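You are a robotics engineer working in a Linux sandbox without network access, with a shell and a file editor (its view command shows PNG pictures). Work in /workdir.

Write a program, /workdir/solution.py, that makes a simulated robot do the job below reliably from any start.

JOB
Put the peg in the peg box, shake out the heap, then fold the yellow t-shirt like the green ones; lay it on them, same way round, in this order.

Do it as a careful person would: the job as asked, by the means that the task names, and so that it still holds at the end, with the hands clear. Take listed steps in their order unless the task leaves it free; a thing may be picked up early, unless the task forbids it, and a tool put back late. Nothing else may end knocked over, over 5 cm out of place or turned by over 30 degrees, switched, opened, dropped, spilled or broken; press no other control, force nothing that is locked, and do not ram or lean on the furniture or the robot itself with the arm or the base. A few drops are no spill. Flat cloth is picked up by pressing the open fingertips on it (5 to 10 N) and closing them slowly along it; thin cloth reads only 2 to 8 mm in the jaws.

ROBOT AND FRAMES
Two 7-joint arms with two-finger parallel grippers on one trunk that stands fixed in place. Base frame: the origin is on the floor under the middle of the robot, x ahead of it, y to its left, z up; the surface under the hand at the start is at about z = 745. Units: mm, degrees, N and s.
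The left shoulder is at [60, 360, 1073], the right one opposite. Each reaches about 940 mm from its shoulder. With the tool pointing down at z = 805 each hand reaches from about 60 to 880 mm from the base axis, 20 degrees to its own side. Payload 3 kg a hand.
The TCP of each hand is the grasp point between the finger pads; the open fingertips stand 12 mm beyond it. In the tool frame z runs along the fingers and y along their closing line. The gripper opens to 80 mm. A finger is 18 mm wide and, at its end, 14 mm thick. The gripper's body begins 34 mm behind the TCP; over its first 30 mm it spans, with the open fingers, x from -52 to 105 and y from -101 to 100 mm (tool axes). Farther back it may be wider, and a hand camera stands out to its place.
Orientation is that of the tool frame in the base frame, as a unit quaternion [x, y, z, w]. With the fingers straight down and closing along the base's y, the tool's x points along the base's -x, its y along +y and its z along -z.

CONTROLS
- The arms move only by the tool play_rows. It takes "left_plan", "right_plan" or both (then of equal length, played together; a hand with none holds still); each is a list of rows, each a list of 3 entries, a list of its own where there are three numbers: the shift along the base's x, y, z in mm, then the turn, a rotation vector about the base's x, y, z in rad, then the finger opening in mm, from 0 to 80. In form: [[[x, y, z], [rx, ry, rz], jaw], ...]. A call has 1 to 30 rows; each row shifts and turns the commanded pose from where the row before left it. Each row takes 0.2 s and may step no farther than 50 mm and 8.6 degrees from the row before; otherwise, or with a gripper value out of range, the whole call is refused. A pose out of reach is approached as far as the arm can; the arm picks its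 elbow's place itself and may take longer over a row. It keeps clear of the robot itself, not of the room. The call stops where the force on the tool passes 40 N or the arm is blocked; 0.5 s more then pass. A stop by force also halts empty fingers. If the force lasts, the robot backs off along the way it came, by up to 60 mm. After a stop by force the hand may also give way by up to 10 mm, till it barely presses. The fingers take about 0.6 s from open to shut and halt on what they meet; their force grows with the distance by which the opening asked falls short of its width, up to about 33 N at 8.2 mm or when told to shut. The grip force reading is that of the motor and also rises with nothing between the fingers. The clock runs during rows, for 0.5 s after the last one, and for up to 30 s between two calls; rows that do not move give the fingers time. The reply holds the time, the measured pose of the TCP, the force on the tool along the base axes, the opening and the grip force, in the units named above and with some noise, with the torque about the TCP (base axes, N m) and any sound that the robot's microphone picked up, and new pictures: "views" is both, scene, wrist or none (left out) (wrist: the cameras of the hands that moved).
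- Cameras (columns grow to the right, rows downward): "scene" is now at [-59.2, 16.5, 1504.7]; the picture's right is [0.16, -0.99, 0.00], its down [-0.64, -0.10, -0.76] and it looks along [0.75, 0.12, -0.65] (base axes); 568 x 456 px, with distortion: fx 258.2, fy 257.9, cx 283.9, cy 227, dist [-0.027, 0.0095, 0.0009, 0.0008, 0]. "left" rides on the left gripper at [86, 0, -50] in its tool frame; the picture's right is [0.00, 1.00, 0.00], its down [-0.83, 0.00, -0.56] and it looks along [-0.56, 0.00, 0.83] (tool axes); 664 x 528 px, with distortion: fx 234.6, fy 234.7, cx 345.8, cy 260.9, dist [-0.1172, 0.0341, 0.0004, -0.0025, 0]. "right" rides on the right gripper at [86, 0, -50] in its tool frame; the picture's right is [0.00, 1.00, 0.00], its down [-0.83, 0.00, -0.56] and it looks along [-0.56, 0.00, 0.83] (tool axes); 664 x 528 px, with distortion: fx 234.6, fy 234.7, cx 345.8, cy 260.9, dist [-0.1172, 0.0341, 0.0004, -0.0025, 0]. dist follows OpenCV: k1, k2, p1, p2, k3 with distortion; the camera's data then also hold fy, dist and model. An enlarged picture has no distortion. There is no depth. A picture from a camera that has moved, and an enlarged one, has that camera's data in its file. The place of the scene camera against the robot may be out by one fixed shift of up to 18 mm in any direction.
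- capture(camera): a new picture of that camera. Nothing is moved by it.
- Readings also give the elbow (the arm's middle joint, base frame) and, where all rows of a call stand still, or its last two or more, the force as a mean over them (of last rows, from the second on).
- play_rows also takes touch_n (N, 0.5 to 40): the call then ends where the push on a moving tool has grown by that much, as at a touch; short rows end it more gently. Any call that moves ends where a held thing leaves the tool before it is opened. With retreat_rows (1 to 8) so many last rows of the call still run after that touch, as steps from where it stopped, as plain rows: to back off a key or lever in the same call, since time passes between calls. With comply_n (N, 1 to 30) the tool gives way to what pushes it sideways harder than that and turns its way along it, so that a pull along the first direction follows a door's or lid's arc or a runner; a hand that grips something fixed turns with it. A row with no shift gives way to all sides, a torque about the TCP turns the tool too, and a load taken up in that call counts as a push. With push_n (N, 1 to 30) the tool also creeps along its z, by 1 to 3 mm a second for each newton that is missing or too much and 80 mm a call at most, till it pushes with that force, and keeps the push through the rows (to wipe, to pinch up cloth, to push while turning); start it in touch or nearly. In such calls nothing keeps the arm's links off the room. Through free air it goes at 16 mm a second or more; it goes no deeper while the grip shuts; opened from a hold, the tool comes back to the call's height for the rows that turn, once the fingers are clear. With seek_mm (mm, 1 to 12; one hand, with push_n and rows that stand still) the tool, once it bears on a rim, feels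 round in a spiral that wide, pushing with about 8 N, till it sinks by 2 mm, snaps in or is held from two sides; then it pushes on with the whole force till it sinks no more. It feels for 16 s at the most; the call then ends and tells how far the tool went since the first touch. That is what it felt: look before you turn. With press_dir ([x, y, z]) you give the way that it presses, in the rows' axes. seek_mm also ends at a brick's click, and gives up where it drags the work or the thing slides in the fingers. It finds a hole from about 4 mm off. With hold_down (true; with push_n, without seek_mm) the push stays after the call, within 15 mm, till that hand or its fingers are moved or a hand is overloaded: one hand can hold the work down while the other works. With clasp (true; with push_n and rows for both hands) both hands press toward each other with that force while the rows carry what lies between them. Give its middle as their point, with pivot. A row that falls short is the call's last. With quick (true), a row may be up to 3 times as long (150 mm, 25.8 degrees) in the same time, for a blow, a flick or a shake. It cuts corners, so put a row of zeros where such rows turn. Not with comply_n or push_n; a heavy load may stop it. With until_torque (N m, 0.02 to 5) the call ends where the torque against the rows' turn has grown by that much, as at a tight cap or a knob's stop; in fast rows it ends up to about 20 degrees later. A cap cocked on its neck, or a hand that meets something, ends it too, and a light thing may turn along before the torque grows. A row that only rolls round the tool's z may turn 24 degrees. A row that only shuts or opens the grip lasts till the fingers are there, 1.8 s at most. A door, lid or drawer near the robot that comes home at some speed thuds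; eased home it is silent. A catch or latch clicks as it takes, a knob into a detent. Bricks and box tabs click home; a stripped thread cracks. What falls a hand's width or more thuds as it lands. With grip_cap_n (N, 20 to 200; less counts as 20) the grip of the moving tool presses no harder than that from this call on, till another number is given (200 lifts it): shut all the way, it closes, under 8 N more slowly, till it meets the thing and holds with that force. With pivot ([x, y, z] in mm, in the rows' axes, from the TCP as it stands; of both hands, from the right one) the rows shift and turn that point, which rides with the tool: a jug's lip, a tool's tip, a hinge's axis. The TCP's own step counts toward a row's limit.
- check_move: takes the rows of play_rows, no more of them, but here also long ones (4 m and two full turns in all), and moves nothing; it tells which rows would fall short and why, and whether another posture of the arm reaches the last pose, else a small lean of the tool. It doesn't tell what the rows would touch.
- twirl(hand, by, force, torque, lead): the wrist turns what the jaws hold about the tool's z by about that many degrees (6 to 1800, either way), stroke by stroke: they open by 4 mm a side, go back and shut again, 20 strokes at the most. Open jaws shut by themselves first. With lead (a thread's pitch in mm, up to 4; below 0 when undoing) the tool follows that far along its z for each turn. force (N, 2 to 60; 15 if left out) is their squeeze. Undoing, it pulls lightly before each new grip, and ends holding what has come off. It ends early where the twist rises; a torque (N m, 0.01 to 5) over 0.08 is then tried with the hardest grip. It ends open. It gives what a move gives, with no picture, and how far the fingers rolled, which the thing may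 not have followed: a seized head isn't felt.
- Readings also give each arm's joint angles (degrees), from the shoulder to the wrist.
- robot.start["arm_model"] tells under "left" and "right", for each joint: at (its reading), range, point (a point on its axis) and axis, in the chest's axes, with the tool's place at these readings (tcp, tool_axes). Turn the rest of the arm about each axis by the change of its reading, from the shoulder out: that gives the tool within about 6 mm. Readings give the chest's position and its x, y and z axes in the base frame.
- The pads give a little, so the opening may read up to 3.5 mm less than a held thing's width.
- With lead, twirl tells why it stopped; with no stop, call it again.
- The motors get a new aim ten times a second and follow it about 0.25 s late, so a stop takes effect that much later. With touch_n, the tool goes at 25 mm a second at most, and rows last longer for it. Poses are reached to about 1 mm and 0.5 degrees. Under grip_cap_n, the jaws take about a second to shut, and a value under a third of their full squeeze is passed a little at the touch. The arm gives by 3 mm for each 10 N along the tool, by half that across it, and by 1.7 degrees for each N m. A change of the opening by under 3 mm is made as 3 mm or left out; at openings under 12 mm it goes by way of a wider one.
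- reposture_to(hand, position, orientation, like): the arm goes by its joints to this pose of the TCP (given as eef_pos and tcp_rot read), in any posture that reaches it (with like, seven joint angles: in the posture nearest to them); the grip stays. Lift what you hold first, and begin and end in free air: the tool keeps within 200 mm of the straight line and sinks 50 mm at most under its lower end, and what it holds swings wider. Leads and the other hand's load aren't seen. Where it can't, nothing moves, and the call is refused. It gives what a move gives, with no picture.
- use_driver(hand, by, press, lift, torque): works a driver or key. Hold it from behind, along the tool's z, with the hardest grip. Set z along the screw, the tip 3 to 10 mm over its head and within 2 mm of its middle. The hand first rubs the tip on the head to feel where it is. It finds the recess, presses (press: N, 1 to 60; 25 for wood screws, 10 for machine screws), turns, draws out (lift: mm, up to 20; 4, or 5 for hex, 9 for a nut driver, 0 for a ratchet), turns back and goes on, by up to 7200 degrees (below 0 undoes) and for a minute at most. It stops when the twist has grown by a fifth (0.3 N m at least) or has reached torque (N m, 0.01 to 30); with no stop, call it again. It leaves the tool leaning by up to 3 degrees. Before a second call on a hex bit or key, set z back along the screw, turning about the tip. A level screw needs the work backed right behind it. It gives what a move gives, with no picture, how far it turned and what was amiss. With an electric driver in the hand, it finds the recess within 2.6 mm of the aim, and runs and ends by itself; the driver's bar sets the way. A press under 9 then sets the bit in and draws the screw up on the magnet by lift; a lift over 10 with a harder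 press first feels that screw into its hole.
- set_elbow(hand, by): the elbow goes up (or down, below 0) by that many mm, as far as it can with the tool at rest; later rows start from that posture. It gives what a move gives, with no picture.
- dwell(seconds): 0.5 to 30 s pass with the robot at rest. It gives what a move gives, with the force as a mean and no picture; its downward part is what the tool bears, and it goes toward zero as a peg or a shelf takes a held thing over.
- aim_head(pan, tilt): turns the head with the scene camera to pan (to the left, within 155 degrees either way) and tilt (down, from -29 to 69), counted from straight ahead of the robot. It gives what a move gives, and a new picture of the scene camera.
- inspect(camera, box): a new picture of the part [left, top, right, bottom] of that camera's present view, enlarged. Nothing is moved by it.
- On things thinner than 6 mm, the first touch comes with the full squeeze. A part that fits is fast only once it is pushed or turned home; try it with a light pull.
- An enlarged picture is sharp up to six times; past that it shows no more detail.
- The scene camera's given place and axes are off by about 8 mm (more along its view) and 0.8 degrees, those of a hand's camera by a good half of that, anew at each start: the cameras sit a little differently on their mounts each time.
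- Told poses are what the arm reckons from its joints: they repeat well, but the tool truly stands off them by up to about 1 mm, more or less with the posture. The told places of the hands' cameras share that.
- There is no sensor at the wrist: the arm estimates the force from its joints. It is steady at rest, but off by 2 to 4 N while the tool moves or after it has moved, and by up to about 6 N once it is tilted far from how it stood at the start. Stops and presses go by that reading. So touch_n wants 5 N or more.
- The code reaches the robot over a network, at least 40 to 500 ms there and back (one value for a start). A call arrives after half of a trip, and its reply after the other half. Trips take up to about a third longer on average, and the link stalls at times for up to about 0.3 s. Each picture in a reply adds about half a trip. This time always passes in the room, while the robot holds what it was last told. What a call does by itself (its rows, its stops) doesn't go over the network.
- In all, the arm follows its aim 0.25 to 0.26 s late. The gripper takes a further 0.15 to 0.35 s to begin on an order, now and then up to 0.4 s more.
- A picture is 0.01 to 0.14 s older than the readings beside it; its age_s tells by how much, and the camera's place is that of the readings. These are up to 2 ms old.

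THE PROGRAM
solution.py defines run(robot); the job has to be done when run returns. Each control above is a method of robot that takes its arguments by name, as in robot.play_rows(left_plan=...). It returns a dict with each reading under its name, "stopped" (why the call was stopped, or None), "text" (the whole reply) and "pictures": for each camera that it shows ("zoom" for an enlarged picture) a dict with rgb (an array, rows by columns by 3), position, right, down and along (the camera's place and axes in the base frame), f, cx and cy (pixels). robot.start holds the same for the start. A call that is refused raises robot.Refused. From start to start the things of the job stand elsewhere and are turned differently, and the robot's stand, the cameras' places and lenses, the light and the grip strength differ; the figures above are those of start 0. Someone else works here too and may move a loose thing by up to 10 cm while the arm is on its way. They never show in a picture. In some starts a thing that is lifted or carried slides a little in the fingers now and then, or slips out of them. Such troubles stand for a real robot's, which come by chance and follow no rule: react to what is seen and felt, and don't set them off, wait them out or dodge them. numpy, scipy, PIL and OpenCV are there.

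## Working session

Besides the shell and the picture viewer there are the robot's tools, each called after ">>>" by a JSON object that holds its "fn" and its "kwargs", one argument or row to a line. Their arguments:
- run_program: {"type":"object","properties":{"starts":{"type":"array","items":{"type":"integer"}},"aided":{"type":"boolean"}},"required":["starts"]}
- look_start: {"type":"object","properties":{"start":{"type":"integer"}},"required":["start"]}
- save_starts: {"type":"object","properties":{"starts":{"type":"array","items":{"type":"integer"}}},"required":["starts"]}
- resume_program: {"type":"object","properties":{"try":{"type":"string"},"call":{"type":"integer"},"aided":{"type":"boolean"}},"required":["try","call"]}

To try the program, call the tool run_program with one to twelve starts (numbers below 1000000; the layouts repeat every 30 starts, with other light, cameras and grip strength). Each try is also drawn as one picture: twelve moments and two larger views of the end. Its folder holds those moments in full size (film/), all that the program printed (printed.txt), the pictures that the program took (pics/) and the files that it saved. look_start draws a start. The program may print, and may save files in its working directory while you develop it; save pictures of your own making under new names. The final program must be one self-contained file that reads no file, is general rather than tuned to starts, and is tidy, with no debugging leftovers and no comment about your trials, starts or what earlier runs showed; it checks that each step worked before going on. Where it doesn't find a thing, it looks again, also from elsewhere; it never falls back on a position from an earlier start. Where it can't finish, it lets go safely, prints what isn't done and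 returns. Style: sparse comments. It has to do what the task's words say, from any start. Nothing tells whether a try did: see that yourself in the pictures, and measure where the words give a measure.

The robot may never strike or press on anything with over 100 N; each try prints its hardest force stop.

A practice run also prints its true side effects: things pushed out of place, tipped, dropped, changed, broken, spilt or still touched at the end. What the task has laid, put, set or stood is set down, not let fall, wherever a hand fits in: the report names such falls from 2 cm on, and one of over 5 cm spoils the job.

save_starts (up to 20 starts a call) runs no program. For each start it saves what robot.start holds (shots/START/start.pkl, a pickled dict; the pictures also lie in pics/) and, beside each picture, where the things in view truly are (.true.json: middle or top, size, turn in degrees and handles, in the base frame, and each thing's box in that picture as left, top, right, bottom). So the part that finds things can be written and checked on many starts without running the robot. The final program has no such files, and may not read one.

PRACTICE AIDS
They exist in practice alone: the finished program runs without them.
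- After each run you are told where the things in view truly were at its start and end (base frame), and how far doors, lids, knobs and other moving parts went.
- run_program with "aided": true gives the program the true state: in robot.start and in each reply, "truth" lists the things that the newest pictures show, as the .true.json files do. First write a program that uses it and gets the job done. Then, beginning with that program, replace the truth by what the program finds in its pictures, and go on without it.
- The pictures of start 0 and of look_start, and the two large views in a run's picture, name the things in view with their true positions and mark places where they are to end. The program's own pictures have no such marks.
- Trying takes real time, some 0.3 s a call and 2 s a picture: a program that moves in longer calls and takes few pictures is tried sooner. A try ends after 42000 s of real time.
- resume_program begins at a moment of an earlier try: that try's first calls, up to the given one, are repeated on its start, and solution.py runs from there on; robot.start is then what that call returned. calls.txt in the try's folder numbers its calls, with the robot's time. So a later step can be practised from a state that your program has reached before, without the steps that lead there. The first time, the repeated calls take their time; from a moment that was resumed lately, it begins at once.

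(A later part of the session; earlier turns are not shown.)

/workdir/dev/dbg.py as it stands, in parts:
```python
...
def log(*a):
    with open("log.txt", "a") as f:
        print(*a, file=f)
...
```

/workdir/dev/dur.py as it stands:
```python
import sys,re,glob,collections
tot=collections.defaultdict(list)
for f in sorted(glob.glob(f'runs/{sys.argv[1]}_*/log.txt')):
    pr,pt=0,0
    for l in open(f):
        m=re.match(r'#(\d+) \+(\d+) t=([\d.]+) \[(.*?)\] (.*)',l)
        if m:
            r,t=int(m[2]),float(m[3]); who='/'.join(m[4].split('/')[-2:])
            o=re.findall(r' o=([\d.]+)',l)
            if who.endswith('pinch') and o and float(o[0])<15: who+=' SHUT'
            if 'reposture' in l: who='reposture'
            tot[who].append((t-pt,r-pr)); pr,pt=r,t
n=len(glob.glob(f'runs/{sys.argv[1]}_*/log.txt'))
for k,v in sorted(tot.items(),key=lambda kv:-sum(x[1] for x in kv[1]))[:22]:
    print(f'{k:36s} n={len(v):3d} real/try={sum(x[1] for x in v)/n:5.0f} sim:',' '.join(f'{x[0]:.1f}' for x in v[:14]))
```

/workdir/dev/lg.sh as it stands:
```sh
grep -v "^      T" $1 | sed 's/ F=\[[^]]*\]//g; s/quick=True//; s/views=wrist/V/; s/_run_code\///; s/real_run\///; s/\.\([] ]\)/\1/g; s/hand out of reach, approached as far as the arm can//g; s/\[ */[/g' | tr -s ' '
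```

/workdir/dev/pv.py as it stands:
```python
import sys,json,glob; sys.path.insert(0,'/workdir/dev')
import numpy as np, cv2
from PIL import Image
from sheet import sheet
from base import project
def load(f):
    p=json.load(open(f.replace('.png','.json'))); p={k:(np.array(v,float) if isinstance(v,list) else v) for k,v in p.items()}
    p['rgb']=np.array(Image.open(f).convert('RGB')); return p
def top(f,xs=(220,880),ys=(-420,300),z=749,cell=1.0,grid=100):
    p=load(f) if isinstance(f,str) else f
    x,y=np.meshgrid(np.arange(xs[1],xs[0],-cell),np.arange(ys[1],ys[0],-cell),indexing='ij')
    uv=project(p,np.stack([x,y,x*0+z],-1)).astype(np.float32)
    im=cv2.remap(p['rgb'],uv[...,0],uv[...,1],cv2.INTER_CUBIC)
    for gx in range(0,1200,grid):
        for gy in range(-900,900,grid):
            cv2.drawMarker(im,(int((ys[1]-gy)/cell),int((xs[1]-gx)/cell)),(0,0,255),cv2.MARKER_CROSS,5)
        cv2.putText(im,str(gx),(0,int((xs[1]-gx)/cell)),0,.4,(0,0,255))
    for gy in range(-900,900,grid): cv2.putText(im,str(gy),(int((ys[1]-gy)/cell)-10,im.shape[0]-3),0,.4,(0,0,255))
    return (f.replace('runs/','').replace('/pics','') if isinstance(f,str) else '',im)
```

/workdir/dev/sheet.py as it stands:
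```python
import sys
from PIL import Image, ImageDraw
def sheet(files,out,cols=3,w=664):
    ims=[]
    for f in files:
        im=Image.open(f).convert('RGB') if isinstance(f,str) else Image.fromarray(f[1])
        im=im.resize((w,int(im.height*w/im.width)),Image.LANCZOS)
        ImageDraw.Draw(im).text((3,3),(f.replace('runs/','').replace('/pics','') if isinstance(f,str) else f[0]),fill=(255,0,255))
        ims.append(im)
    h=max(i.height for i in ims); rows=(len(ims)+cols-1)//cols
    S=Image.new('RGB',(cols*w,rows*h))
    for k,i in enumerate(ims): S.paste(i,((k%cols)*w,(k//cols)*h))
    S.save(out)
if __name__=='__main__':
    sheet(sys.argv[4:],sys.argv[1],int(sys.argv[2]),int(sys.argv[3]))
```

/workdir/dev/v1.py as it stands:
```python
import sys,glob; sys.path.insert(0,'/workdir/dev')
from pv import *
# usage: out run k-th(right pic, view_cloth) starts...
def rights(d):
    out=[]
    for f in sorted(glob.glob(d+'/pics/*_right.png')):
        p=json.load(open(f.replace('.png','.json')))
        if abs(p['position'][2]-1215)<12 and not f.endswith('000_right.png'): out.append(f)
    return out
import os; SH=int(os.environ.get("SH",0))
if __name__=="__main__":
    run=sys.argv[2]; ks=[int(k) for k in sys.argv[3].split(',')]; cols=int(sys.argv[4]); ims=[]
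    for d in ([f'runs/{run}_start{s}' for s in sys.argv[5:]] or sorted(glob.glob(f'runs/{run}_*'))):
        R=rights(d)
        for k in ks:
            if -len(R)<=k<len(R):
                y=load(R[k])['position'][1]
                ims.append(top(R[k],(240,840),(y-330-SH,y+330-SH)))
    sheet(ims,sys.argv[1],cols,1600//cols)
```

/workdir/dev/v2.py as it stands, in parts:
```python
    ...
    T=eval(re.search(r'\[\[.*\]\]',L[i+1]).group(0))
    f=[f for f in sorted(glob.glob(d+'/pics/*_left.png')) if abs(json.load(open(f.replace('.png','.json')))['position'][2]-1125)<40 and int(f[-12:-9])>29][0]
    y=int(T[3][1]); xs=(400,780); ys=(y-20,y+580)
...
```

>>> {"fn": "run_program", "kwargs": {
  "starts": [159,170,155,177,150,154,174,178,179,176,165,157],
  "aided": true
}}

```text
start 159: the program ran to its end; ended at 272 s after 68 calls; force stops 0; side effects: none; picture: runs/018_start159/film.png
truly, at the start (base frame, mm): peg middle [650.0, 216.0, 763.0], turned 91.0 degrees; peg pot top [635.0, 67.0, 759.0], turned -90.0 degrees; yellow t-shirt middle [673.0, -548.0, 777.0], its own corners (two of the hem, then the upper outer ends) [[595.0, -563.0, 746.0], [666.0, -546.0, 746.0], [735.0, -640.0, 746.0], [608.0, -479.0, 746.0]], the middle of its top edge [759.0, -560.0, 750.0], 21% lying open; folded green t-shirt middle [407.0, 143.0, 776.0], turned -92.0 degrees; folded green t-shirt middle [417.0, 144.0, 755.0], turned -95.0 degrees; peg box middle [635.0, 67.0, 777.0], turned -90.0 degrees; small board middle [635.0, 115.0, 750.0], turned -90.0 degrees
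truly, at the end (base frame, mm): peg middle [635.0, 70.0, 767.0], turned 132.0 degrees; peg pot top [635.0, 67.0, 759.0], turned -90.0 degrees; yellow t-shirt middle [387.0, 147.0, 799.0], its own corners (two of the hem, then the upper outer ends) [[485.0, 185.0, 797.0], [485.0, 122.0, 797.0], [381.0, 88.0, 796.0], [389.0, 116.0, 810.0]], the middle of its top edge [498.0, 148.0, 789.0], 26% lying open; folded green t-shirt middle [407.0, 144.0, 776.0], turned -92.0 degrees; folded green t-shirt middle [417.0, 144.0, 755.0], turned -95.0 degrees; peg box middle [635.0, 67.0, 777.0], turned -90.0 degrees; small board middle [635.0, 115.0, 750.0], turned -90.0 degrees

start 170: the program ran to its end; ended at 281 s after 70 calls; force stops 0; side effects: none; picture: runs/018_start170/film.png
truly, at the start (base frame, mm): peg middle [641.0, 203.0, 763.0], turned 26.0 degrees; peg pot top [644.0, 68.0, 759.0], turned -93.0 degrees; yellow t-shirt middle [771.0, -561.0, 777.0], its own corners (two of the hem, then the upper outer ends) [[692.0, -558.0, 746.0], [765.0, -557.0, 746.0], [811.0, -664.0, 746.0], [724.0, -479.0, 746.0]], the middle of its top edge [852.0, -591.0, 750.0], 21% lying open; peg box middle [644.0, 68.0, 777.0], turned -93.0 degrees; folded green t-shirt middle [405.0, 186.0, 776.0], turned -85.0 degrees; small board middle [647.0, 116.0, 750.0], turned -93.0 degrees; folded green t-shirt middle [417.0, 193.0, 755.0], turned -88.0 degrees
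truly, at the end (base frame, mm): peg middle [646.0, 67.0, 767.0], turned -50.0 degrees; peg pot top [644.0, 68.0, 759.0], turned -93.0 degrees; yellow t-shirt middle [376.0, 159.0, 792.0], its own corners (two of the hem, then the upper outer ends) [[445.0, 71.0, 767.0], [356.0, -6.0, 760.0], [412.0, 176.0, 789.0], [408.0, 141.0, 804.0]], the middle of its top edge [500.0, 221.0, 788.0], 36% lying open; folded green t-shirt middle [405.0, 186.0, 776.0], turned -85.0 degrees; folded green t-shirt middle [417.0, 193.0, 755.0], turned -88.0 degrees; peg box middle [644.0, 68.0, 777.0], turned -93.0 degrees; small board middle [647.0, 116.0, 750.0], turned -93.0 degrees; red-checked towel middle [770.0, 336.0, 771.0], its own corners [[755.0, 316.0, 746.0], [873.0, 299.0, 752.0], [746.0, 293.0, 794.0], [638.0, 304.0, 754.0]], 16% lying open
Not done: fold the t-shirt, lay it on the green ones (time cap again).

start 155: the program ran to its end; ended at 219 s after 68 calls; force stops 0; side effects: none; picture: runs/018_start155/film.png
truly, at the start (base frame, mm): peg middle [684.0, 222.0, 763.0], turned 166.0 degrees; peg pot top [685.0, 117.0, 759.0], turned -90.0 degrees; yellow t-shirt middle [802.0, -498.0, 777.0], its own corners (two of the hem, then the upper outer ends) [[726.0, -520.0, 746.0], [795.0, -496.0, 746.0], [872.0, -584.0, 746.0], [732.0, -435.0, 746.0]], the middle of its top edge [889.0, -502.0, 750.0], 21% lying open; peg box middle [685.0, 117.0, 777.0], turned -90.0 degrees; small board middle [685.0, 165.0, 750.0], turned -90.0 degrees; folded green t-shirt middle [442.0, 209.0, 776.0], turned -86.0 degrees; folded green t-shirt middle [454.0, 216.0, 755.0], turned -88.0 degrees; red-checked towel middle [820.0, 386.0, 771.0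], its own corners [[805.0, 366.0, 746.0], [923.0, 349.0, 752.0], [796.0, 343.0, 794.0], [688.0, 354.0, 754.0]], 16% lying open
truly, at the end (base frame, mm): peg middle [687.0, 117.0, 767.0], turned 133.0 degrees; peg pot top [686.0, 117.0, 759.0], turned -90.0 degrees; yellow t-shirt middle [420.0, 210.0, 799.0], its own corners (two of the hem, then the upper outer ends) [[511.0, 259.0, 802.0], [524.0, 169.0, 796.0], [425.0, 144.0, 795.0], [410.0, 223.0, 792.0]], the middle of its top edge [526.0, 229.0, 788.0], 28% lying open; folded green t-shirt middle [442.0, 209.0, 776.0], turned -86.0 degrees; folded green t-shirt middle [454.0, 216.0, 755.0], turned -88.0 degrees; peg box middle [686.0, 117.0, 777.0], turned -90.0 degrees; small board middle [686.0, 165.0, 750.0], turned -90.0 degrees

start 177: the program ran to its end; ended at 179 s after 49 calls; force stops 0; side effects: none; picture: runs/018_start177/film.png
truly, at the start (base frame, mm): peg middle [696.0, 324.0, 763.0], turned -65.0 degrees; peg pot top [751.0, 168.0, 759.0], turned -87.0 degrees; yellow t-shirt middle [830.0, -441.0, 777.0], its own corners (two of the hem, then the upper outer ends) [[752.0, -457.0, 746.0], [822.0, -439.0, 746.0], [893.0, -532.0, 746.0], [764.0, -373.0, 746.0]], the middle of its top edge [916.0, -452.0, 750.0], 21% lying open; folded green t-shirt middle [509.0, 277.0, 776.0], turned -86.0 degrees; peg box middle [751.0, 168.0, 777.0], turned -87.0 degrees; folded green t-shirt middle [521.0, 284.0, 755.0], turned -88.0 degrees; small board middle [749.0, 216.0, 750.0], turned -87.0 degrees
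truly, at the end (base frame, mm): peg middle [752.0, 164.0, 767.0], turned -46.0 degrees; peg pot top [751.0, 168.0, 759.0], turned -87.0 degrees; yellow t-shirt middle [552.0, -167.0, 749.0], its own corners (two of the hem, then the upper outer ends) [[776.0, 2.0, 758.0], [782.0, -308.0, 750.0], [449.0, -408.0, 748.0], [413.0, -45.0, 756.0]], the middle of its top edge [356.0, -169.0, 747.0], 94% lying open; folded green t-shirt middle [509.0, 277.0, 776.0], turned -86.0 degrees; folded green t-shirt middle [521.0, 284.0, 755.0], turned -88.0 degrees; small board middle [749.0, 216.0, 750.0], turned -87.0 degrees; peg box middle [751.0, 168.0, 777.0], turned -87.0 degrees; red-checked towel middle [870.0, 436.0, 771.0], its own corners [[855.0, 416.0, 746.0], [973.0, 399.0, 752.0], [846.0, 393.0, 794.0], [738.0, 404.0, 754.0]], 16% lying open
Not done: shake out the heap, fold the t-shirt, lay it on the green ones (time cap state).

start 150: the program ran to its end; ended at 236 s after 68 calls; force stops 0; side effects: none; picture: runs/018_start150/film.png
truly, at the start (base frame, mm): peg middle [657.0, 488.0, 763.0], turned 9.0 degrees; peg pot top [685.0, 367.0, 759.0], turned -90.0 degrees; yellow t-shirt middle [844.0, -253.0, 777.0], its own corners (two of the hem, then the upper outer ends) [[767.0, -232.0, 746.0], [839.0, -247.0, 746.0], [859.0, -362.0, 746.0], [817.0, -162.0, 746.0]], the middle of its top edge [916.0, -301.0, 750.0], 20% lying open; peg box middle [685.0, 367.0, 777.0], turned -90.0 degrees; small board middle [685.0, 415.0, 750.0], turned -90.0 degrees; folded green t-shirt middle [444.0, 469.0, 776.0], turned -80.0 degrees; folded green t-shirt middle [455.0, 481.0, 755.0], turned -82.0 degrees
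truly, at the end (base frame, mm): peg middle [687.0, 366.0, 767.0], turned -48.0 degrees; peg pot top [685.0, 367.0, 759.0], turned -90.0 degrees; yellow t-shirt middle [431.0, 469.0, 798.0], its own corners (two of the hem, then the upper outer ends) [[511.0, 540.0, 796.0], [535.0, 444.0, 796.0], [439.0, 402.0, 796.0], [436.0, 456.0, 811.0]], the middle of its top edge [542.0, 495.0, 788.0], 29% lying open; folded green t-shirt middle [444.0, 469.0, 776.0], turned -80.0 degrees; folded green t-shirt middle [455.0, 481.0, 755.0], turned -82.0 degrees; peg box middle [685.0, 367.0, 777.0], turned -90.0 degrees; small board middle [685.0, 415.0, 750.0], turned -90.0 degrees

start 154: the program ran to its end; ended at 253 s after 68 calls; force stops 0; side effects: none; picture: runs/018_start154/film.png
truly, at the start (base frame, mm): peg middle [615.0, 491.0, 763.0], turned -174.0 degrees; peg pot top [684.0, 405.0, 759.0], turned -18.0 degrees; yellow t-shirt middle [798.0, -276.0, 777.0], its own corners (two of the hem, then the upper outer ends) [[719.0, -278.0, 746.0], [792.0, -272.0, 746.0], [845.0, -376.0, 746.0], [746.0, -197.0, 746.0]], the middle of its top edge [881.0, -301.0, 750.0], 20% lying open; folded green t-shirt middle [389.0, 461.0, 776.0], turned -88.0 degrees; folded green t-shirt middle [399.0, 465.0, 755.0], turned -91.0 degrees
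truly, at the end (base frame, mm): peg middle [684.0, 400.0, 767.0], turned -155.0 degrees; peg pot top [686.0, 400.0, 759.0], turned -16.0 degrees; yellow t-shirt middle [366.0, 461.0, 799.0], its own corners (two of the hem, then the upper outer ends) [[457.0, 496.0, 796.0], [445.0, 409.0, 797.0], [338.0, 371.0, 797.0], [378.0, 456.0, 803.0]], the middle of its top edge [478.0, 463.0, 788.0], 27% lying open; folded green t-shirt middle [389.0, 461.0, 776.0], turned -88.0 degrees; folded green t-shirt middle [399.0, 465.0, 755.0], turned -91.0 degrees; small board middle [635.0, 415.0, 750.0], turned -90.0 degrees; peg box middle [686.0, 400.0, 777.0], turned -16.0 degrees

start 174: the program ran to its end; ended at 230 s after 68 calls; force stops 0; side effects: none; picture: runs/018_start174/film.png
truly, at the start (base frame, mm): peg middle [585.0, 290.0, 763.0], turned 102.0 degrees; peg pot top [635.0, 167.0, 759.0], turned -90.0 degrees; yellow t-shirt middle [773.0, -469.0, 777.0], its own corners (two of the hem, then the upper outer ends) [[695.0, -461.0, 746.0], [767.0, -465.0, 746.0], [806.0, -575.0, 746.0], [732.0, -384.0, 746.0]], the middle of its top edge [853.0, -505.0, 750.0], 21% lying open; peg box middle [635.0, 167.0, 777.0], turned -90.0 degrees; small board middle [635.0, 215.0, 750.0], turned -90.0 degrees; folded green t-shirt middle [377.0, 277.0, 776.0], turned -89.0 degrees; folded green t-shirt middle [387.0, 281.0, 755.0], turned -92.0 degrees
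truly, at the end (base frame, mm): peg middle [631.0, 165.0, 767.0], turned 131.0 degrees; peg pot top [635.0, 167.0, 759.0], turned -90.0 degrees; yellow t-shirt middle [355.0, 275.0, 799.0], its own corners (two of the hem, then the upper outer ends) [[450.0, 315.0, 796.0], [448.0, 234.0, 801.0], [360.0, 213.0, 796.0], [362.0, 237.0, 806.0]], the middle of its top edge [461.0, 275.0, 788.0], 27% lying open; folded green t-shirt middle [377.0, 277.0, 776.0], turned -89.0 degrees; folded green t-shirt middle [387.0, 281.0, 755.0], turned -92.0 degrees; peg box middle [635.0, 167.0, 777.0], turned -90.0 degrees; small board middle [635.0, 215.0, 750.0], turned -90.0 degrees

start 178: the program ran to its end; ended at 165 s after 48 calls; force stops 0; side effects: none; picture: runs/018_start178/film.png
truly, at the start (base frame, mm): peg middle [593.0, 356.0, 759.0], turned 93.0 degrees; peg pot top [635.0, 167.0, 759.0], turned -90.0 degrees; yellow t-shirt middle [807.0, -449.0, 777.0], its own corners (two of the hem, then the upper outer ends) [[729.0, -435.0, 746.0], [802.0, -444.0, 746.0], [833.0, -557.0, 746.0], [771.0, -362.0, 746.0]], the middle of its top edge [884.0, -491.0, 750.0], 20% lying open; peg box middle [635.0, 167.0, 777.0], turned -90.0 degrees; small board middle [635.0, 215.0, 750.0], turned -90.0 degrees; folded green t-shirt middle [398.0, 294.0, 776.0], turned -103.0 degrees; folded green t-shirt middle [408.0, 293.0, 755.0], turned -106.0 degrees
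truly, at the end (base frame, mm): peg middle [633.0, 169.0, 767.0], turned 132.0 degrees; peg pot top [635.0, 167.0, 759.0], turned -90.0 degrees; yellow t-shirt middle [508.0, -171.0, 749.0], its own corners (two of the hem, then the upper outer ends) [[732.0, -14.0, 757.0], [732.0, -329.0, 747.0], [394.0, -409.0, 751.0], [385.0, -32.0, 760.0]], the middle of its top edge [317.0, -172.0, 747.0], 94% lying open; folded green t-shirt middle [398.0, 294.0, 776.0], turned -103.0 degrees; folded green t-shirt middle [408.0, 293.0, 755.0], turned -106.0 degrees; small board middle [635.0, 215.0, 750.0], turned -90.0 degrees; peg box middle [635.0, 167.0, 777.0], turned -90.0 degrees; red-checked towel middle [770.0, 436.0, 771.0], its own corners [[755.0, 416.0, 746.0], [872.0, 399.0, 752.0], [746.0, 393.0, 794.0], [638.0, 404.0, 754.0]], 16% lying open
Not done: shake out the heap, fold the t-shirt, lay it on the green ones (time cap state).

start 179: the program ran to its end; ended at 12 s after 6 calls; force stops 0; side effects: none; picture: runs/018_start179/film.png
truly, at the start (base frame, mm): peg middle [603.0, 392.0, 760.0], turned 109.0 degrees; peg pot top [711.0, 326.0, 758.0], turned 119.0 degrees; yellow t-shirt middle [721.0, -379.0, 777.0], its own corners (two of the hem, then the upper outer ends) [[645.0, -356.0, 746.0], [716.0, -374.0, 746.0], [733.0, -489.0, 746.0], [696.0, -288.0, 746.0]], the middle of its top edge [792.0, -430.0, 750.0], 20% lying open; small board middle [648.0, 267.0, 750.0], turned -82.0 degrees; peg box middle [713.0, 327.0, 776.0], turned 119.0 degrees; folded green t-shirt middle [401.0, 297.0, 776.0], turned -77.0 degrees; folded green t-shirt middle [411.0, 309.0, 755.0], turned -79.0 degrees
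truly, at the end (base frame, mm): peg middle [603.0, 392.0, 760.0], turned 109.0 degrees; peg pot top [711.0, 326.0, 758.0], turned 119.0 degrees; yellow t-shirt middle [721.0, -379.0, 777.0], its own corners (two of the hem, then the upper outer ends) [[645.0, -356.0, 746.0], [716.0, -374.0, 746.0], [733.0, -489.0, 746.0], [696.0, -288.0, 746.0]], the middle of its top edge [792.0, -430.0, 750.0], 20% lying open; small board middle [648.0, 267.0, 750.0], turned -82.0 degrees; peg box middle [713.0, 327.0, 776.0], turned 119.0 degrees; folded green t-shirt middle [401.0, 297.0, 776.0], turned -77.0 degrees; folded green t-shirt middle [411.0, 309.0, 755.0], turned -79.0 degrees; red-checked towel middle [770.0, 486.0, 771.0], its own corners [[755.0, 466.0, 746.0], [873.0, 449.0, 752.0], [746.0, 443.0, 794.0], [638.0, 454.0, 754.0]], 16% lying open
truly, parts that move: door lever turns from 0 (shut) to 40 (open) degrees: -0 at the start, -0 to -0 on the way, -0 at the end
Not done: put the peg in its box, shake out the heap, fold the t-shirt, lay it on the green ones (the peg or its box can't be seen).

start 176: the program ran to its end; ended at 249 s after 74 calls; force stops 0; side effects: none; picture: runs/018_start176/film.png
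truly, at the start (base frame, mm): peg middle [703.0, 455.0, 759.0], turned 129.0 degrees; peg pot top [753.0, 268.0, 759.0], turned -89.0 degrees; yellow t-shirt middle [814.0, -335.0, 777.0], its own corners (two of the hem, then the upper outer ends) [[736.0, -349.0, 746.0], [807.0, -333.0, 746.0], [874.0, -428.0, 746.0], [751.0, -265.0, 746.0]], the middle of its top edge [900.0, -348.0, 750.0], 20% lying open; folded green t-shirt middle [497.0, 334.0, 776.0], turned -94.0 degrees; folded green t-shirt middle [507.0, 333.0, 755.0], turned -96.0 degrees; peg box middle [753.0, 268.0, 777.0], turned -89.0 degrees; small board middle [752.0, 316.0, 750.0], turned -89.0 degrees
truly, at the end (base frame, mm): peg middle [750.0, 270.0, 767.0], turned 135.0 degrees; peg pot top [752.0, 269.0, 759.0], turned -89.0 degrees; yellow t-shirt middle [550.0, -54.0, 757.0], its own corners (two of the hem, then the upper outer ends) [[553.0, 55.0, 754.0], [453.0, 31.0, 746.0], [612.0, -106.0, 746.0], [582.0, -49.0, 746.0]], the middle of its top edge [708.0, -77.0, 747.0], 40% lying open; folded green t-shirt middle [497.0, 334.0, 776.0], turned -94.0 degrees; folded green t-shirt middle [507.0, 333.0, 755.0], turned -96.0 degrees; peg box middle [752.0, 269.0, 777.0], turned -89.0 degrees; small board middle [752.0, 316.0, 750.0], turned -89.0 degrees
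Not done: fold the t-shirt, lay it on the green ones (time cap again).

start 165: the program ran to its end; ended at 242 s after 67 calls; force stops 0; side effects: none; picture: runs/018_start165/film.png
truly, at the start (base frame, mm): peg middle [678.0, 449.0, 763.0], turned 109.0 degrees; peg pot top [679.0, 318.0, 759.0], turned -94.0 degrees; yellow t-shirt middle [799.0, -305.0, 777.0], its own corners (two of the hem, then the upper outer ends) [[722.0, -323.0, 746.0], [792.0, -303.0, 746.0], [865.0, -394.0, 746.0], [732.0, -239.0, 746.0]], the middle of its top edge [886.0, -313.0, 750.0], 20% lying open; peg box middle [679.0, 318.0, 777.0], turned -94.0 degrees; small board middle [682.0, 366.0, 750.0], turned -94.0 degrees; folded green t-shirt middle [444.0, 441.0, 776.0], turned -93.0 degrees; folded green t-shirt middle [454.0, 441.0, 755.0], turned -96.0 degrees
truly, at the end (base frame, mm): peg middle [677.0, 322.0, 767.0], turned 127.0 degrees; peg pot top [679.0, 318.0, 759.0], turned -94.0 degrees; yellow t-shirt middle [427.0, 442.0, 799.0], its own corners (two of the hem, then the upper outer ends) [[523.0, 469.0, 796.0], [516.0, 401.0, 796.0], [425.0, 374.0, 795.0], [442.0, 406.0, 803.0]], the middle of its top edge [534.0, 442.0, 792.0], 27% lying open; folded green t-shirt middle [444.0, 441.0, 776.0], turned -93.0 degrees; folded green t-shirt middle [454.0, 441.0, 755.0], turned -96.0 degrees; peg box middle [679.0, 318.0, 777.0], turned -94.0 degrees; small board middle [682.0, 366.0, 750.0], turned -94.0 degrees

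start 157: the program ran to its end; ended at 248 s after 77 calls; force stops 0; side effects: none; picture: runs/018_start157/film.png
truly, at the start (base frame, mm): peg middle [600.0, 425.0, 763.0], turned 110.0 degrees; peg pot top [680.0, 298.0, 759.0], turned 172.0 degrees; yellow t-shirt middle [771.0, -351.0, 777.0], its own corners (two of the hem, then the upper outer ends) [[693.0, -365.0, 746.0], [764.0, -348.0, 746.0], [831.0, -444.0, 746.0], [708.0, -281.0, 746.0]], the middle of its top edge [857.0, -364.0, 750.0], 21% lying open; peg box middle [680.0, 298.0, 777.0], turned 172.0 degrees; small board middle [635.0, 315.0, 750.0], turned -90.0 degrees; folded green t-shirt middle [370.0, 338.0, 776.0], turned -90.0 degrees; folded green t-shirt middle [380.0, 340.0, 755.0], turned -93.0 degrees
truly, at the end (base frame, mm): peg middle [672.0, 310.0, 767.0], turned 143.0 degrees; peg pot top [679.0, 300.0, 759.0], turned 171.0 degrees; yellow t-shirt middle [566.0, -73.0, 760.0], its own corners (two of the hem, then the upper outer ends) [[526.0, -189.0, 747.0], [675.0, -124.0, 750.0], [574.0, -144.0, 763.0], [524.0, -13.0, 752.0]], the middle of its top edge [684.0, -63.0, 747.0], 32% lying open; folded green t-shirt middle [370.0, 338.0, 776.0], turned -90.0 degrees; small board middle [635.0, 315.0, 750.0], turned -90.0 degrees; folded green t-shirt middle [380.0, 340.0, 755.0], turned -93.0 degrees; peg box middle [679.0, 300.0, 777.0], turned 171.0 degrees; red-checked towel middle [770.0, 536.0, 771.0], its own corners [[755.0, 516.0, 746.0], [872.0, 499.0, 752.0], [746.0, 493.0, 794.0], [638.0, 504.0, 754.0]], 16% lying open
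Not done: fold the t-shirt, lay it on the green ones (time cap again).
```

```bash
cd /workdir; for d in runs/018_*; do echo "== $d"; grep -E "NOTE|TEXT" $d/log.txt | grep -v "NOTE area" | grep -v peg | sed 's/ rows=.*TEXT/ TEXT/; s/hand out of reach, approached as far as the arm can//' | cut -c1-200; done; python3 dev/v1.py out/a.png 018 -1 4
```

```text
== runs/018_start150
NOTE state None 37056.0 False 8.2 29.9 0
NOTE state tip 94624.0 False 1.5 17.2 0
NOTE state shoulders 144128.0 False 1.3 1.0 0
NOTE flat [313.7, -59.9] -178.1 3.8 [230.3, 234.6]
NOTE folded [1] 0 [315.6, -59.4] 183.6 4.1 [96.0, 95.0, 96.0, 96.0, 94.0]
NOTE folded [1, -1] 0 [319.6, -51.2] 180.3 5.0 [89.0, 91.0, 92.0, 94.0, 95.0, 88.0, 90.0, 91.0, 97.0, 102.0]
NOTE hem 37.1 385.9 394.9
NOTE packet [618.0, -50.3] 0.6 196.7 219.5 1.8 True
NOTE grip
NOTE lifted
NOTE stacked [-2.7, 1.3] 0.4 195.9 224.5 1.5 [6.6, 12.0, 5.0, 3.4]
== runs/018_start154
NOTE state None 34480.0 False 10.6 29.3 0
NOTE state tip 93712.0 False 1.5 18.5 0
NOTE state shoulders 145264.0 False 1.5 1.5 0
NOTE flat [318.9, -57.1] -180.9 3.2 [228.6, 244.0]
NOTE folded [1] 0 [322.0, -55.7] 180.9 3.9 [99.0, 96.0, 97.0, 97.0, 96.0]
NOTE folded [1, -1] 0 [323.9, -48.0] 178.4 4.3 [88.0, 85.0, 86.0, 88.0, 90.0, 83.0, 83.0, 83.0, 89.0, 96.0]
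NOTE hem 47.1 375.9 376.9
NOTE packet [612.0, -61.4] -0.5 182.1 208.5 4.4 True
NOTE grip
NOTE lifted
NOTE stacked [1.9, -9.3] -0.1 188.6 222.7 1.6 [7.0, 5.0, -6.0, 14.0]
== runs/018_start155
NOTE state None 34132.0 False 8.0 25.4 0
NOTE state tip 94316.0 False 1.8 18.8 0
NOTE state shoulders 143020.0 False 1.8 0.8 0
NOTE flat [313.4, -219.9] -180.5 3.1 [220.5, 242.9]
NOTE folded [1] 75.3 [311.6, -133.7] 179.1 2.7 [95.0, 92.0, 91.0, 95.0, 96.0]
NOTE folded [1, -1] 0 [311.3, -128.9] 176.6 4.9 [86.0, 84.0, 85.0, 90.0, 92.0, 85.0, 87.0, 84.0, 93.0, 107.0]
NOTE hem 95.1 327.9 342.9
NOTE packet [561.7, -149.6] -4.0 188.5 216.3 4.0 True
NOTE grip
NOTE lifted
NOTE stacked [1.3, -9.1] 0.4 192.5 217.7 2.9 [8.5, 5.6, -9.6, 12.3]
== runs/018_start157
NOTE state None 33500.0 False 8.3 27.4 0
NOTE state tip 90688.0 False 1.3 16.7 0
NOTE state shoulders 145928.0 False 1.7 1.1 0
NOTE flat [316.2, -67.9] -181.1 3.2 [249.3, 243.7]
NOTE folded [1] 0 [319.8, -68.2] 181.1 3.8 [96.0, 92.0, 93.0, 93.0, 89.0]
NOTE folded [1, -1] 0 [319.5, -62.4] 178.3 4.6 [85.0, 85.0, 85.0, 88.0, 86.0, 85.0, 85.0, 82.0, 87.0, 107.0]
NOTE hem 51.1 371.9 376.9
NOTE packet [608.5, -77.3] -4.1 182.6 220.0 3.5 True
NOTE grip
NOTE lifted
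NOTE stacked [5.8, -6.7] -5.7 203.3 220.6 10.5 [23.0, 13.0, -8.0, 22.0]
NOTE grip
NOTE lifted
NOTE packet [585.6, -62.6] -0.1 231.7 210.2 25.4 True
NOTE again
== runs/018_start159
NOTE state None 30784.0 False 8.8 30.3 0
NOTE state tip 94484.0 False 2.0 18.5 0
NOTE state shoulders 145512.0 False 2.0 1.7 0
NOTE flat [316.5, -274.7] -180.5 3.1 [239.2, 238.9]
NOTE folded [1] 99.7 [318.4, -171.3] 180.5 2.9 [101.0, 98.0, 97.0, 96.0, 97.0]
NOTE folded [1, -1] 0 [323.9, -157.8] 177.4 2.9 [88.0, 87.0, 87.0, 85.0, 89.0, 83.0, 86.0, 86.0, 90.0, 89.0]
NOTE hem 120.0 303.0 315.0
NOTE packet [542.1, -169.3] -1.3 175.1 216.6 2.3 True
NOTE grip
NOTE lifted
NOTE stacked [-4.2, -7.9] -0.0 183.9 219.7 0.3 [-1.0, 7.0, -6.0, 10.0]
== runs/018_start165
NOTE state None 40292.0 False 7.3 21.8 0
NOTE state tip 93212.0 False 1.5 18.5 0
NOTE state shoulders 146180.0 False 1.4 0.8 0
NOTE flat [317.4, -60.2] -180.5 3.9 [245.6, 241.6]
NOTE folded [1] 0 [322.9, -59.6] 182.0 3.8 [94.0, 92.0, 91.0, 92.0, 94.0]
NOTE folded [1, -1] 0 [324.9, -54.8] 179.2 4.4 [86.0, 85.0, 86.0, 89.0, 90.0, 83.0, 84.0, 85.0, 90.0, 93.0]
NOTE hem 48.6 374.4 384.4
NOTE packet [619.2, -61.1] -1.0 178.3 220.4 1.8 True
NOTE grip
NOTE lifted
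NOTE stacked [0.4, -7.6] -0.8 182.7 217.6 2.7 [4.1, 2.7, -7.5, 10.0]
== runs/018_start170
NOTE state None 35112.0 False 7.8 27.9 0
NOTE state tip 85672.0 False 2.1 14.9 0
NOTE state shoulders 147884.0 False 1.8 2.8 0
NOTE flat [320.5, -277.3] -179.9 4.2 [252.3, 238.1]
NOTE folded [1] 102.3 [318.6, -164.8] 179.6 3.4 [91.0, 94.0, 98.0, 98.0, 103.0]
NOTE folded [1, -1] 0 [318.9, -158.8] 177.6 5.2 [83.0, 85.0, 88.0, 90.0, 92.0, 87.0, 87.0, 84.0, 94.0, 111.0]
NOTE hem 120.0 303.0 308.0
NOTE packet [538.6, -176.3] -4.6 189.7 220.9 6.6 True
NOTE grip
NOTE lifted
NOTE stacked [28.9, -6.7] 41.1 137.8 306.0 53.2 [91.1, 7.4, 2.3, 35.7]
NOTE again
== runs/018_start174
NOTE state None 38352.0 False 9.3 26.4 0
NOTE state tip 85632.0 False 1.5 15.5 0
NOTE state shoulders 147572.0 False 1.3 2.4 0
NOTE flat [319.1, -203.3] -180.0 3.7 [249.4, 239.8]
NOTE folded [1] 62.4 [317.5, -127.0] 179.3 3.6 [97.0, 98.0, 97.0, 100.0, 103.0]
NOTE folded [1, -1] 0 [320.2, -118.5] 176.9 4.9 [85.0, 85.0, 87.0, 90.0, 94.0, 84.0, 84.0, 86.0, 93.0, 100.0]
NOTE hem 94.9 328.1 335.1
NOTE packet [567.1, -133.0] -2.9 184.3 222.0 3.6 True
NOTE grip
NOTE lifted
NOTE stacked [4.7, -11.4] -1.8 189.1 215.3 2.0 [12.0, 0.0, -12.0, 12.0]
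== runs/018_start176
NOTE state None 37080.0 False 7.5 24.8 0
NOTE state tip 88640.0 False 1.6 17.0 0
NOTE state shoulders 144888.0 False 1.8 1.3 0
NOTE flat [350.1, -69.7] -180.5 3.7 [235.9, 242.6]
NOTE folded [1] 0 [353.5, -73.5] 182.1 4.9 [100.0, 98.0, 97.0, 95.0, 90.0]
NOTE folded [1, -1] 0 [356.2, -66.5] 179.0 4.5 [90.0, 89.0, 91.0, 92.0, 90.0, 90.0, 88.0, 89.0, 91.0, 97.0]
NOTE hem 87.3 335.7 346.7
NOTE packet [612.0, -67.0] -1.4 184.0 222.4 2.6 True
NOTE grip
NOTE lifted
NOTE stacked [-15.2, -7.2] -5.5 186.9 226.3 8.5 [-9.3, 36.7, -8.5, 15.4]
NOTE grip
NOTE lifted
NOTE packet [545.2, -79.2] -45.8 183.8 322.0 72.1 True
NOTE again
== runs/018_start177
NOTE state None 36232.0 False 9.2 27.2 0
NOTE state tip 110744.0 True 10.0 2.3 0
NOTE state hem 126404.0 False 3.6 1.4 0
NOTE state hem 117452.0 False 2.2 13.8 0
NOTE state shoulders 137520.0 False 1.7 1.8 0
== runs/018_start178
NOTE state None 37076.0 False 6.2 28.0 0
NOTE state tip 100440.0 True 8.9 1.3 0
NOTE state hem 136400.0 False 2.4 2.7 0
NOTE state shoulders 142020.0 False 1.4 2.7 0
NOTE flat [316.8, -167.7] -181.2 3.5 [184.4, 248.1]
NOTE state shoulders 140052.0 False 1.5 2.4 0
== runs/018_start179
```

```bash
cd /workdir && python3 dev/dur.py 018 | head -12; cat > dev/v3.py <<'E'
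import sys,glob; sys.path.insert(0,'/workdir/dev')
from pv import *
from v1 import rights
# usage: out run starts...: strip, packet, stacked per start
import re
ims=[]
for d in ([f'runs/{sys.argv[2]}_start{s}' for s in sys.argv[3:]] or sorted(glob.glob(f'runs/{sys.argv[2]}_*'))):
    L=open(d+'/log.txt').read()
    if 'NOTE packet' not in L: continue
    k=len(re.findall(r'NOTE (state|folded)',L[:L.index('NOTE packet')]))
    R=rights(d); y=load(R[k])['position'][1]
    ims.append(top(R[k-1],(300,800),(y-160,y+160)))
    ims.append(top(R[k],(300,800),(y-160,y+160),z=755))
    m=re.search(r'NOTE area .*\[([\d.]+), ([\d.]+)\] [\d.]+ [\d.]+\n',L); px,py=float(m[1]),float(m[2])
    F=[f for f in sorted(glob.glob(d+'/pics/*_left.png')) if f>R[k] and abs(json.load(open(f.replace('.png','.json')))['position'][2]-1145)<10]
    ims.append(top(F[min(1,len(F)-1)],(px-250,px+250),(py-160,py+160),z=790) if F else ims[-1])
sheet(ims,sys.argv[1],9,200)
E
python3 dev/v3.py out/b.png 018; python3 dev/v1.py out/a.png 018 1,2,3,4 4 177 178
```

```text
carry/pinch SHUT                     n= 11 real/try=  861 sim: 13.1 8.7 8.7 12.8 13.0 13.9 8.5 13.9 8.2 17.8 8.0
put_down/let_go                      n= 75 real/try=  800 sim: 1.9 2.6 7.1 1.9 2.0 2.0 2.5 2.1 2.6 2.1 2.3 2.1 7.1 2.3
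fold_side/pinch SHUT                 n= 18 real/try=  727 sim: 9.3 17.5 8.1 12.9 8.2 3.8 9.0 13.0 9.1 13.2 13.5 13.3 13.5 18.1
stack/carry                          n= 22 real/try=  546 sim: 2.4 6.7 3.1 7.4 2.4 4.7 2.1 5.3 2.0 4.9 3.4 5.7 2.3 7.4
draw_out/pinch SHUT                  n= 22 real/try=  455 sim: 3.6 3.4 17.5 4.1 3.9 8.0 3.7 8.6 4.5 4.0 8.3 4.5 4.7 13.6
fold_length/pinch SHUT               n=  9 real/try=  450 sim: 9.0 8.8 8.3 4.4 14.1 9.0 5.5 8.2 8.2
pinch_end/pinch SHUT                 n= 15 real/try=  439 sim: 13.0 17.5 17.8 13.5 13.7 12.9 17.5 13.7 8.2 13.3 13.0 8.5 13.4 8.0
fold/fold_side                       n= 36 real/try=  415 sim: 2.7 3.4 2.6 3.1 2.7 3.7 2.8 3.8 3.1 3.3 2.1 3.0 2.7 3.4
open_heap/trail                      n= 11 real/try=  342 sim: 5.7 5.8 6.3 5.8 6.0 5.7 6.7 6.4 6.6 5.6 6.4
fold/fold_length                     n= 18 real/try=  313 sim: 3.3 3.1 3.3 2.5 3.6 2.9 3.4 2.3 3.9 3.5 3.3 3.2 3.6 3.0
flatten/lay_flat                     n= 24 real/try=  300 sim: 3.6 4.8 3.6 4.8 3.4 4.6 4.3 5.4 3.8 5.9 3.6 4.7 4.0 5.1
draw_out/trail                       n= 11 real/try=  197 sim: 6.5 6.3 5.2 5.5 5.8 5.9 5.9 5.4 6.2 6.0 5.3
```

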